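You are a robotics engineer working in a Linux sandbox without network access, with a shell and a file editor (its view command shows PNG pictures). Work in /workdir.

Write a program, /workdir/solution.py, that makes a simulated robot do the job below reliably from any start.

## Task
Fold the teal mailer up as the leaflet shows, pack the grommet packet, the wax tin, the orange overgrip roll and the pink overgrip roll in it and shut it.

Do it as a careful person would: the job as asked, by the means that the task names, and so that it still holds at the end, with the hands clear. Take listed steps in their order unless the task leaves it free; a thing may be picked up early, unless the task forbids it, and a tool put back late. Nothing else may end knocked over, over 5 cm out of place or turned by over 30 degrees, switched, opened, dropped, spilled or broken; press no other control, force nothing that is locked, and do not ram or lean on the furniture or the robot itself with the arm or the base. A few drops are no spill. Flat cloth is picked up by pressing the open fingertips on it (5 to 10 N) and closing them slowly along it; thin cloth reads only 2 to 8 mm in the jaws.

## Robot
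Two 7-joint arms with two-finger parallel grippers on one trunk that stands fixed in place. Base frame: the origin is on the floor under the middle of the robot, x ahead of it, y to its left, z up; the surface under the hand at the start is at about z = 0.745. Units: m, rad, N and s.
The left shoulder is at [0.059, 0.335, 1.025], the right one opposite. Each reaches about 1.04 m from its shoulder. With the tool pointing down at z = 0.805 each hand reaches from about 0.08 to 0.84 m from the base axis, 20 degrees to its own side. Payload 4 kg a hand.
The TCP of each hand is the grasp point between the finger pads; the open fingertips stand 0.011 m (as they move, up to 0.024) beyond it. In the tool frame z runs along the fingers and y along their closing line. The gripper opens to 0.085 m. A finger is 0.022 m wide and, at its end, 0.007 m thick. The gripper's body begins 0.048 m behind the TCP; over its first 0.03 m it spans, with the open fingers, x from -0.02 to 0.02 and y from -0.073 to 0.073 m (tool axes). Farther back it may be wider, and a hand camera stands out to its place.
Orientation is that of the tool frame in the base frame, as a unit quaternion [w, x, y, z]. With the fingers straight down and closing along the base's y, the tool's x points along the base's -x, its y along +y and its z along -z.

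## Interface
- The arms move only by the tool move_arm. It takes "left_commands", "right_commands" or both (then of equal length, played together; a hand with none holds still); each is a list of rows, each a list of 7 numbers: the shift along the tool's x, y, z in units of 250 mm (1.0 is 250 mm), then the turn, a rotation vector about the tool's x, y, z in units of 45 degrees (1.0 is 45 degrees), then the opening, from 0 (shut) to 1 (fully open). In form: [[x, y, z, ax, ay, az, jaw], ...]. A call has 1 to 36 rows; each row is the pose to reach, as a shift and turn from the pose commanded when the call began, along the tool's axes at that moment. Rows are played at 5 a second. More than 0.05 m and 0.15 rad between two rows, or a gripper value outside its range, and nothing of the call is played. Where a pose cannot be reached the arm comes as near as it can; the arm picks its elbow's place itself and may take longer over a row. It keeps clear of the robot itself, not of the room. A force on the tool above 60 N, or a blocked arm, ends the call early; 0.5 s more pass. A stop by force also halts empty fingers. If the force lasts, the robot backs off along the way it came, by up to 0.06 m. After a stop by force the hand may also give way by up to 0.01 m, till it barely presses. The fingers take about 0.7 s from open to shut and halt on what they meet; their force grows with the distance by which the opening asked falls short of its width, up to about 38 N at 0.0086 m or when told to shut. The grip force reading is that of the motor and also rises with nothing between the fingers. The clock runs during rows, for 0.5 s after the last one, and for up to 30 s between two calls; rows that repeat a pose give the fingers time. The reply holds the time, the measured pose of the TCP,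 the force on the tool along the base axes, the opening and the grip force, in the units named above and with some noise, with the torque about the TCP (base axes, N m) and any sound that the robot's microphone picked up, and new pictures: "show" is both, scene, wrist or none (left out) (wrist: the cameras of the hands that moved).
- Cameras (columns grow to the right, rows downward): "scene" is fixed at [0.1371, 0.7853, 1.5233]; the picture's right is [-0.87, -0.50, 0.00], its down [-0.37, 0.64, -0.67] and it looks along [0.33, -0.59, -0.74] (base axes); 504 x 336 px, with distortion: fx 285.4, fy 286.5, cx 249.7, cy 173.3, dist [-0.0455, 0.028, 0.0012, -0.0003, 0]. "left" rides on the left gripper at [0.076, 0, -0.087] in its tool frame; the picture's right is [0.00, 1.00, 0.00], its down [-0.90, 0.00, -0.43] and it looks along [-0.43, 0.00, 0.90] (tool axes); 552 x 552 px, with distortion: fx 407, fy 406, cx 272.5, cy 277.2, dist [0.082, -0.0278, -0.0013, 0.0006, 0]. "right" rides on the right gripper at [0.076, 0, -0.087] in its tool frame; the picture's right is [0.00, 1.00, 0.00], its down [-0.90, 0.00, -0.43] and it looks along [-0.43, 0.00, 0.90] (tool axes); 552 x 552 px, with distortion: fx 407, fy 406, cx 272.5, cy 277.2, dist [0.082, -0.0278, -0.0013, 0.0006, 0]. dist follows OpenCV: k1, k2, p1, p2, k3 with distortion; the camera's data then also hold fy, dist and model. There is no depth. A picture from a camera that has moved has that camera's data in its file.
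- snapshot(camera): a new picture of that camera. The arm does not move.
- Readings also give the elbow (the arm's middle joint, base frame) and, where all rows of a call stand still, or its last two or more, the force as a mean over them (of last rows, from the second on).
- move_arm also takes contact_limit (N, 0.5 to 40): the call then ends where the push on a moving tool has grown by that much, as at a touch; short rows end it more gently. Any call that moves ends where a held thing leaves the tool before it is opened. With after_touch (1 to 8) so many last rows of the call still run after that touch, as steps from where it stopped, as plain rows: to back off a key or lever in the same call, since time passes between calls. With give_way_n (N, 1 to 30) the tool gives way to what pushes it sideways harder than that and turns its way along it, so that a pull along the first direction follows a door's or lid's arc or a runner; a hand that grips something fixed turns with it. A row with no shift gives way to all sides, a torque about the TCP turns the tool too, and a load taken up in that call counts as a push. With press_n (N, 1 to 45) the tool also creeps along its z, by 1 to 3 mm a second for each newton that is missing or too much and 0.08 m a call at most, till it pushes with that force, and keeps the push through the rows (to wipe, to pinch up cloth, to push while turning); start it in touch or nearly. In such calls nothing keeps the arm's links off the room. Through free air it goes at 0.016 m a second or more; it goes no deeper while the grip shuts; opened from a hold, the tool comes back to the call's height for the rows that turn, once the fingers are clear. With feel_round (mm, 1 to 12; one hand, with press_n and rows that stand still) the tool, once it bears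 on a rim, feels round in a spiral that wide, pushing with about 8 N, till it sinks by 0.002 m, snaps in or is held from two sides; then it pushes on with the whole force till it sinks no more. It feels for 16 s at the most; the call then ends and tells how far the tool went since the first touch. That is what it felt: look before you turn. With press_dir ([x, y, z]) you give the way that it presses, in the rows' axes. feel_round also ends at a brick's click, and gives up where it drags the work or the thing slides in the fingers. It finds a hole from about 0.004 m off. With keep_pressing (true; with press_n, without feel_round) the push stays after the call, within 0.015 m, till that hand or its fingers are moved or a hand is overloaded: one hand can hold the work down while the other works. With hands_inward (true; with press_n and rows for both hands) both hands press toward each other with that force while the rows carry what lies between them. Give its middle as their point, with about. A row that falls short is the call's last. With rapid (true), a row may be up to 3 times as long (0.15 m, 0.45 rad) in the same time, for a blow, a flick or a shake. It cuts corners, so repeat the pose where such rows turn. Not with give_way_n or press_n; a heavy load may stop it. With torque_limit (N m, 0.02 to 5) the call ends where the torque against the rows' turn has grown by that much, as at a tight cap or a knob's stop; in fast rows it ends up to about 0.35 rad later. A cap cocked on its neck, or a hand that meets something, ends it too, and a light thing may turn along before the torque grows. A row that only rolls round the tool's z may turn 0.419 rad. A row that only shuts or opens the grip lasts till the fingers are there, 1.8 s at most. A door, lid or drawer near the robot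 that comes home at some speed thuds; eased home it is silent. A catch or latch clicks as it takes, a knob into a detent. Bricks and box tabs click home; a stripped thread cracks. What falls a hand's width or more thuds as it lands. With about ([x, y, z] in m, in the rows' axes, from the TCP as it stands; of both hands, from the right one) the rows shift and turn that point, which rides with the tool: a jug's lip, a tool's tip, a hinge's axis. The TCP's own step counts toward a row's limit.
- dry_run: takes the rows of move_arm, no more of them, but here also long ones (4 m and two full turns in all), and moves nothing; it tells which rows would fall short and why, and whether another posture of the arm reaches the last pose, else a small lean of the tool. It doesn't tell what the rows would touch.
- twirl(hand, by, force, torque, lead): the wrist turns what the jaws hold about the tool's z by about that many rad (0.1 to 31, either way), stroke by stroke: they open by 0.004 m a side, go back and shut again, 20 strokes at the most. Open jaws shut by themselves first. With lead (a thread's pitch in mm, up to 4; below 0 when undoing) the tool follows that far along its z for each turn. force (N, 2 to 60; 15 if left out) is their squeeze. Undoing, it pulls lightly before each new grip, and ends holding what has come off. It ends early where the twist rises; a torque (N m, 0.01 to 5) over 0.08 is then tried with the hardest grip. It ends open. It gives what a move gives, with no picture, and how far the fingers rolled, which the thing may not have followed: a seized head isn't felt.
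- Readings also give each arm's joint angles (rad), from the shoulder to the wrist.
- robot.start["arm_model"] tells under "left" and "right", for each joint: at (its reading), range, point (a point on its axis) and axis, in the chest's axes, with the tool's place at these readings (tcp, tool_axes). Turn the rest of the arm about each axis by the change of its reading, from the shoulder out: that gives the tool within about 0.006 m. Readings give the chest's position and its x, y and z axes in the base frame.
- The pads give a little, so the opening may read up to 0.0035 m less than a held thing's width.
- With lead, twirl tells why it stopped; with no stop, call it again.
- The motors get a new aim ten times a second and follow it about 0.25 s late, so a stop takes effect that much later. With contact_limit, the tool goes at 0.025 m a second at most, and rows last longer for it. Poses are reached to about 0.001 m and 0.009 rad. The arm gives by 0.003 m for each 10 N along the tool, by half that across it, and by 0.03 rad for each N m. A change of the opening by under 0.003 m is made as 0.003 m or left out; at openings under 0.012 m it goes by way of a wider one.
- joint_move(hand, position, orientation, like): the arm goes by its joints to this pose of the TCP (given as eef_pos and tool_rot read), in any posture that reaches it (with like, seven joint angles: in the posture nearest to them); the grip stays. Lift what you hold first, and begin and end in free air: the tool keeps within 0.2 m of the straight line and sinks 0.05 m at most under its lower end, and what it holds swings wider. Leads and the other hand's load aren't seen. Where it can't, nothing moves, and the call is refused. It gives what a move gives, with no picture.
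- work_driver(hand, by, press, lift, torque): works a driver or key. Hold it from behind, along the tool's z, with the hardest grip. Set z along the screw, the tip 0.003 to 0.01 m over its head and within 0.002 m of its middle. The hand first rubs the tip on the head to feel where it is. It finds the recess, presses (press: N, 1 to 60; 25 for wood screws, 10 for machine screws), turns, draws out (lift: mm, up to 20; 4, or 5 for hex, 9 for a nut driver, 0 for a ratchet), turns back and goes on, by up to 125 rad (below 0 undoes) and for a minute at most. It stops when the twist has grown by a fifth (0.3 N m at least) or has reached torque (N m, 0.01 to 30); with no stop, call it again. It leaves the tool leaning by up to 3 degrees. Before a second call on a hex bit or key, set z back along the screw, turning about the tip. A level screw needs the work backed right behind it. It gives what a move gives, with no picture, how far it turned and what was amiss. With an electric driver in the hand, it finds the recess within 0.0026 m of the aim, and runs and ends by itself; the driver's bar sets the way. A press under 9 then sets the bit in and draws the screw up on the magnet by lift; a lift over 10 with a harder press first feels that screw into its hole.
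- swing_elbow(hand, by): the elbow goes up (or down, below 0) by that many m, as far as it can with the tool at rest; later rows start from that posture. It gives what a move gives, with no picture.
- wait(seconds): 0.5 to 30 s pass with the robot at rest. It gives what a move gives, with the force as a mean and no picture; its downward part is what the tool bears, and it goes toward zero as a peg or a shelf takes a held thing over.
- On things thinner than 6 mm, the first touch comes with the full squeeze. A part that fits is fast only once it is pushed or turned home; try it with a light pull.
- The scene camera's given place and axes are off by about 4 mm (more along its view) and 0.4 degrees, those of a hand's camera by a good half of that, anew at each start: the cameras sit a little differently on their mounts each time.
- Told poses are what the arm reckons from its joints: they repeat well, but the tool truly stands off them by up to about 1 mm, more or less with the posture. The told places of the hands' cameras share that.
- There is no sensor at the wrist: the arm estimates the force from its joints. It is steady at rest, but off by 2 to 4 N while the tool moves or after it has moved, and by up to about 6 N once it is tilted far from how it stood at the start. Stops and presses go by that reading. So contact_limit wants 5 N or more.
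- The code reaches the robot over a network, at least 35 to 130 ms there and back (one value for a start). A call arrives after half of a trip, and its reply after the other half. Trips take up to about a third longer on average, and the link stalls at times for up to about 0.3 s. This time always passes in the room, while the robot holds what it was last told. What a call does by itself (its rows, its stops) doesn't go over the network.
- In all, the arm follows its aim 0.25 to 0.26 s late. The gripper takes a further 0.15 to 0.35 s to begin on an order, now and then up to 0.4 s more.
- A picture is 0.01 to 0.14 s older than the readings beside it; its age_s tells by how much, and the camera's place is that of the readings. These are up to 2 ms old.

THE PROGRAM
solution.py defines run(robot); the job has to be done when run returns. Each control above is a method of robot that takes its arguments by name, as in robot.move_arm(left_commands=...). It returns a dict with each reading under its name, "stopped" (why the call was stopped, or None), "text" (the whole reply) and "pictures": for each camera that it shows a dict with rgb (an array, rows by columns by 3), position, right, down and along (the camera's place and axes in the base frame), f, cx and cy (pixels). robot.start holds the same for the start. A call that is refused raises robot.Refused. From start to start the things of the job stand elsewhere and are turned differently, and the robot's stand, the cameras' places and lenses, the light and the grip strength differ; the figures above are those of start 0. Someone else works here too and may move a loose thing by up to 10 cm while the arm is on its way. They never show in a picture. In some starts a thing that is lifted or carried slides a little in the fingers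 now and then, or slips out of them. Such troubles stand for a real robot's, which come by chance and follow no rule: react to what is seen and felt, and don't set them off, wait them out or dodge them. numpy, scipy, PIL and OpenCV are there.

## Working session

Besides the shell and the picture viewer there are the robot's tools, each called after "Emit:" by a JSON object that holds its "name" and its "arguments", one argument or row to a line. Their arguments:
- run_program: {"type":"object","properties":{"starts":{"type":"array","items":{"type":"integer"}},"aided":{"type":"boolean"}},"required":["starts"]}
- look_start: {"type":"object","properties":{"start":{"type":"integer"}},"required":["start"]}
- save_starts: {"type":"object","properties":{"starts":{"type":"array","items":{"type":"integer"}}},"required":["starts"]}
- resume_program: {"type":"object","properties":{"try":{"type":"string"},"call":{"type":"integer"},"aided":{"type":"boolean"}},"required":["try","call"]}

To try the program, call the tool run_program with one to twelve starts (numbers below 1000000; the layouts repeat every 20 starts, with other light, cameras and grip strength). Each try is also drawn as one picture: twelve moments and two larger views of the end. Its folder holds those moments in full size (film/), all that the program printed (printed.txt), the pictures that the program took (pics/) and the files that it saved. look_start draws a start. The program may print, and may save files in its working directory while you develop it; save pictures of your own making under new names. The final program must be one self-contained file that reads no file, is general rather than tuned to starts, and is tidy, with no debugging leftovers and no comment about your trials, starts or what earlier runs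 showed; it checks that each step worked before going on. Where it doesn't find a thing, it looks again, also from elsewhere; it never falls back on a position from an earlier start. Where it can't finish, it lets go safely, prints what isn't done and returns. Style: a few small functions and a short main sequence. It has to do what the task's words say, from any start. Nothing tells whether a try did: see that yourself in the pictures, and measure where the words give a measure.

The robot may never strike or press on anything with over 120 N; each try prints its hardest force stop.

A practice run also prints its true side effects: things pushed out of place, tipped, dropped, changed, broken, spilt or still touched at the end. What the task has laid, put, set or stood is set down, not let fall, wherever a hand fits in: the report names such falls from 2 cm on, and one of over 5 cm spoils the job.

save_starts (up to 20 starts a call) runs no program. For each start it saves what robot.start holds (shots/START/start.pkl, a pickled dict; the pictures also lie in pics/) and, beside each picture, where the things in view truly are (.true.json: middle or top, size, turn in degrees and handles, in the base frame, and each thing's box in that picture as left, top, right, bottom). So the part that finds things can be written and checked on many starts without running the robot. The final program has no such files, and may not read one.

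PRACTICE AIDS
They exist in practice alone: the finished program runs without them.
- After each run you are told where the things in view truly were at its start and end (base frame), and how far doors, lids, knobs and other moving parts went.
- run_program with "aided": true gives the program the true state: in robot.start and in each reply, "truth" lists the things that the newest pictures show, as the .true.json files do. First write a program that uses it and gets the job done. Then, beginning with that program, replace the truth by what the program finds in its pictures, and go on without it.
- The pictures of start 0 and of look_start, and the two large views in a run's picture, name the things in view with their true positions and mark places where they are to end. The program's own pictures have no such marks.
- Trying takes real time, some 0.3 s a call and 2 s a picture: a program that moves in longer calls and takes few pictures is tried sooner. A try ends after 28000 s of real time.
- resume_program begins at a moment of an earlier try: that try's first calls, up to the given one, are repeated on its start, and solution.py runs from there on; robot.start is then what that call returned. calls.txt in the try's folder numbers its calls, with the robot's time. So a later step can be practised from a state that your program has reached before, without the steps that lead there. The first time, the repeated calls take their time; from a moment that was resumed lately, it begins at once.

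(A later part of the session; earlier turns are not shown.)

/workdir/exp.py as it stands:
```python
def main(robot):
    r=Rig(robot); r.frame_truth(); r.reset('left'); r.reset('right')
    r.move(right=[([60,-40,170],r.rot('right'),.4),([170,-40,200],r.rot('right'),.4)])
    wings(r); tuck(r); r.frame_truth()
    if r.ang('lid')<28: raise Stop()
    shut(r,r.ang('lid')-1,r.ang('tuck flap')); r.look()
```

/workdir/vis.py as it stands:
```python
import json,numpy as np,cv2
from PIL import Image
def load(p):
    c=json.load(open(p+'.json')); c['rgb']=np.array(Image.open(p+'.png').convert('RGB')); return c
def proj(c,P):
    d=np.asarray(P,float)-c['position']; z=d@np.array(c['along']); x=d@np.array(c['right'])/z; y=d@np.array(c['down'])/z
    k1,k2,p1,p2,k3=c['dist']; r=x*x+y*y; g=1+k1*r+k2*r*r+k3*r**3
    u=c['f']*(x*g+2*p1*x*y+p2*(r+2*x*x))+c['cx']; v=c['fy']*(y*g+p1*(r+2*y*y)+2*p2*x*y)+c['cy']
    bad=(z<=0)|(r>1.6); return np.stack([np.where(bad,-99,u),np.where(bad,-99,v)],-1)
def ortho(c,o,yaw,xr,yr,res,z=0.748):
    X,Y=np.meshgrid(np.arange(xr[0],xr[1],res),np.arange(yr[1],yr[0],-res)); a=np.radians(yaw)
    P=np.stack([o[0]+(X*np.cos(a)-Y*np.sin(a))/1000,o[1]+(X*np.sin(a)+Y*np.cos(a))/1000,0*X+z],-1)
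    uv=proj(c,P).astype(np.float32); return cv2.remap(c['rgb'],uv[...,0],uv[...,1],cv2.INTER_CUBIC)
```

Emit:
{"name": "resume_program", "arguments": {
  "try": "037_start11",
  "call": 176,
  "aided": true
}}

```text
start 11: the program ran to its end; ended at 449 s after 19 calls; force stops 0; side effects: none; picture: runs/039_start11/film.png
truly, at the start (base frame, m): teal mailer middle [0.457, 0.202, 0.746], turned -92.0 degrees; grommet packet middle [0.446, -0.135, 0.765], turned 1.0 degrees; teal mailer inside top [0.461, 0.201, 0.748], turned -92.0 degrees; wax tin middle [0.529, -0.139, 0.764], turned -3.0 degrees; orange overgrip roll middle [0.441, -0.235, 0.767], turned -3.0 degrees; pink overgrip roll middle [0.525, -0.239, 0.767], turned 17.0 degrees; order board middle [0.485, -0.185, 0.749], turned -3.0 degrees; teal mailer back wall middle [0.555, 0.197, 0.746], turned to -0.0 degrees (shut 90.0, open 0.0); teal mailer left outer wall middle [0.462, 0.336, 0.746], turned to 0.0 degrees (shut 90.0, open 0.0); teal mailer left back ear middle [0.559, 0.327, 0.746], turned to 0.0 degrees (shut 90.0, open 0.0); teal mailer front wall middle [0.359, 0.206, 0.746], turned to 0.0 degrees (shut 90.0, open 0.0); teal mailer left wall top middle [0.464, 0.371, 0.746], turned to 0.0 degrees (shut 90.0, open 0.0); teal mailer lid middle [0.651, 0.193, 0.746], turned to 0.0 degrees (shut 90.0, open 0.0); teal mailer left front ear middle [0.365, 0.335, 0.746], turned to -0.0 degrees (shut 90.0, open 0.0); teal mailer right outer wall middle [0.451, 0.067, 0.746], turned to 0.0 degrees (shut 90.0, open 0.0); teal mailer right back ear middle [0.548, 0.068, 0.746], turned to 0.0 degrees (shut 90.0, open 0.0)
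truly, at the end (base frame, m): teal mailer middle [0.699, 0.163, 0.807], turned -92.0 degrees; grommet packet middle [0.591, 0.203, 0.756], turned 93.0 degrees; wax tin middle [0.367, 0.088, 0.755], turned 72.0 degrees; orange overgrip roll middle [0.441, -0.235, 0.767], turned -3.0 degrees; pink overgrip roll middle [0.525, -0.239, 0.767], turned 17.0 degrees; teal mailer right lid wing middle [0.597, 0.06, 0.877], turned to 52.3 degrees (shut 90.0, open 0.0); teal mailer left lid wing middle [0.605, 0.272, 0.877], turned to 52.9 degrees (shut 90.0, open 0.0); teal mailer tuck flap middle [0.511, 0.17, 0.9], turned to -0.8 degrees (shut 90.0, open 0.0); teal mailer lid middle [0.603, 0.166, 0.895], turned to 20.0 degrees (shut 90.0, open 0.0); teal mailer left wall top middle [0.645, 0.265, 0.832], turned to 91.4 degrees (shut 90.0, open 0.0); teal mailer right outer wall middle [0.667, 0.06, 0.819], turned to 89.6 degrees (shut 90.0, open 0.0); teal mailer left outer wall middle [0.674, 0.267, 0.819], turned to 89.6 degrees (shut 90.0, open 0.0); teal mailer left inner wall middle [0.674, 0.26, 0.819], turned to 88.0 degrees (shut 90.0, open 0.0); teal mailer left front ear middle [0.661, 0.264, 0.785], turned to 89.6 degrees (shut 90.0, open 0.0); teal mailer back wall middle [0.697, 0.163, 0.88], turned to 90.7 degrees (shut 90.0, open 0.0); order board middle [0.485, -0.185, 0.749], turned -3.0 degrees
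truly, parts that move: teal mailer back wall turns from 90 (shut) to 0 (open) degrees: -0 at the start, -0 to 90.8 on the way, 90.7 at the end; teal mailer left outer wall turns from 90 (shut) to 0 (open) degrees: 0 at the start, 0 to 89.6 on the way, 89.6 at the end; teal mailer left back ear turns from 90 (shut) to 0 (open) degrees: 0 at the start, 0 to 0 on the way, 0 at the end; teal mailer front wall turns from 90 (shut) to 0 (open) degrees: 0 at the start, 0 to 90.2 on the way, 90.2 at the end; teal mailer left wall top turns from 90 (shut) to 0 (open) degrees: 0 at the start, 0 to 91.6 on the way, 91.4 at the end; teal mailer lid turns from 90 (shut) to 0 (open) degrees: 0 at the start, -0.5 to 40.7 on the way, 20 at the end; teal mailer left front ear turns from 90 (shut) to 0 (open) degrees: -0 at the start, -0 to 89.6 on the way, 89.6 at the end; teal mailer right outer wall turns from 90 (shut) to 0 (open) degrees: 0 at the start, 0 to 89.6 on the way, 89.6 at the end
STOP
```

```bash
cd /workdir; X='[lr][OTI]\|[lr][bf]e' ./lg 50 | grep -e '(' -e reach -e stop -e heard -e ' w '
```

```text
  ([0.54, 0.165, -87.0, 0) B=89.1 F=89.1 lW=4.4
#7 L[-89.6 33.7 152.2] d[-0.3 -0.4 0.7] F[-1 -1 -2] R[88.7 34 151.1] d[-0.7 -0.1 -0.4] a0.3 F[-1 -1 -0]   ([0.543, 0.167, -88.0, 0) lW=95.1 rW=94.0
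#8 L[-91.3 -15.3 106.9] d[0.5 -0.1 1.2] F[2 2 1] R[91.9 -15.5 106.5] d[0.1 -0.3 0.8] a0.5 F[-3 -0 0]   ([0.544, 0.166, -88.0, 0) F=89.3 L=40.1 lW=91.5 rW=89.6
#9 R[93 -15.2 106.1] d[-0.1 -0 0.4] F[-2 -2 -1]   ([0.545, 0.167, -87.0, 0) F=89.3 L=40.0 lW=91.0 rW=86.8
#10 R[172.7 -37 150.9] d[-0.3 0.3 0.6] F[-1 -2 -0]   ([0.545, 0.166, -87.0, 0) F=89.4 L=40.0 lW=90.9 rW=86.8
#11 R[130.2 -43.2 189.4] d[0.2 -0.1 0.4] F[-2 -3 -3]   ([0.545, 0.166, -87.0, 0) F=89.4 L=40.0 lW=90.8 rW=86.8
#13 R[61.8 -41.8 189.9] d[-0.2 1.2 0.9] F[-2 -2 -0]   ([0.545, 0.166, -87.0, 0) F=89.4 K=0.8 L=40.2 lW=90.9 rW=86.9
#14 L[-93.4 -15.3 105.7] d[-0.3 -0 -0] F[-0 2 0]   ([0.544, 0.166, -87.0, 0) F=89.4 L=40.7 lW=87.0 rW=86.9
#15 L[-173.2 -37.3 150.5] d[-0.2 -0 0.3] F[1 1 -1]   ([0.544, 0.166, -87.0, 0) L=40.7 lW=87.0 rW=87.0
#16 R[61.8 -56.7 114.2] d[-0.2 -0.2 -0.1] F[-2 -2 -2] heard: thud   ([0.682, 0.173, 0.944], -87.0, 112) B=90.8 F=89.4 K=6.2 L=22.2 lW=53.1 rW=52.3
#17 R[62 -91.2 86.2] d[0 0.9 3.9] F[-1 -3 -2] the right forearm leant on something, up to 18 N heard: thud   ([0.667, 0.173, 0.837], -87.0, 92) B=90.7 F=90.1 K=-3.2 L=22.5 lW=52.9 rW=52.3
#18 R[61.8 -58.8 159.5] d[-0.2 0.1 0.5] F[-3 -3 -2] the right forearm leant on something, up to 18 N   ([0.7, 0.163, 0.807], -92.0, 66) B=90.7 F=90.2 K=-0.8 L=20.0 lW=52.9 rW=52.3
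#19 R[119.8 -59.5 158.8] d[-0.2 -0.5 -0.2] F[-2 -3 -2]   ([0.699, 0.163, 0.807], -92.0, 66) B=90.7 K=-0.8 L=20.0 lW=52.9 rW=52.3
```

```bash
cd /workdir && ls runs/039_start11/film; python3 -c "
import glob
from PIL import Image
F=sorted(glob.glob('runs/039_start11/pics/*scene.png'))[-6:-2]
im=Image.new('RGB',(1008,672))
for i,f in enumerate(F): im.paste(Image.open(f),(i%2*504,i//2*336))
im.save('v/a.png')"
```

```text
00_397s.png
01_398s.png
02_418s.png
03_420s.png
04_423s.png
05_429s.png
06_434s.png
07_436s.png
08_441s.png
09_444s.png
10_449s.png
11_449s.png
```

View /workdir/v/a.png

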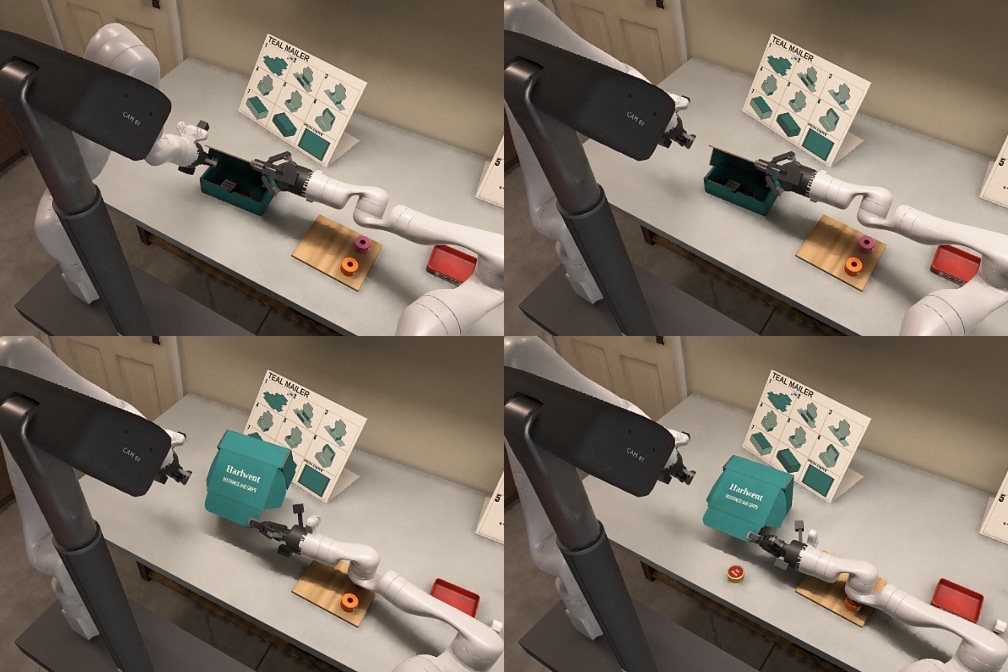

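```bash
cd /workdir && wc -l lib.py exp.py col.py kin.py vis.py
```

```text
  344 lib.py
    6 exp.py
   98 col.py
   40 kin.py
   13 vis.py
  501 total
```

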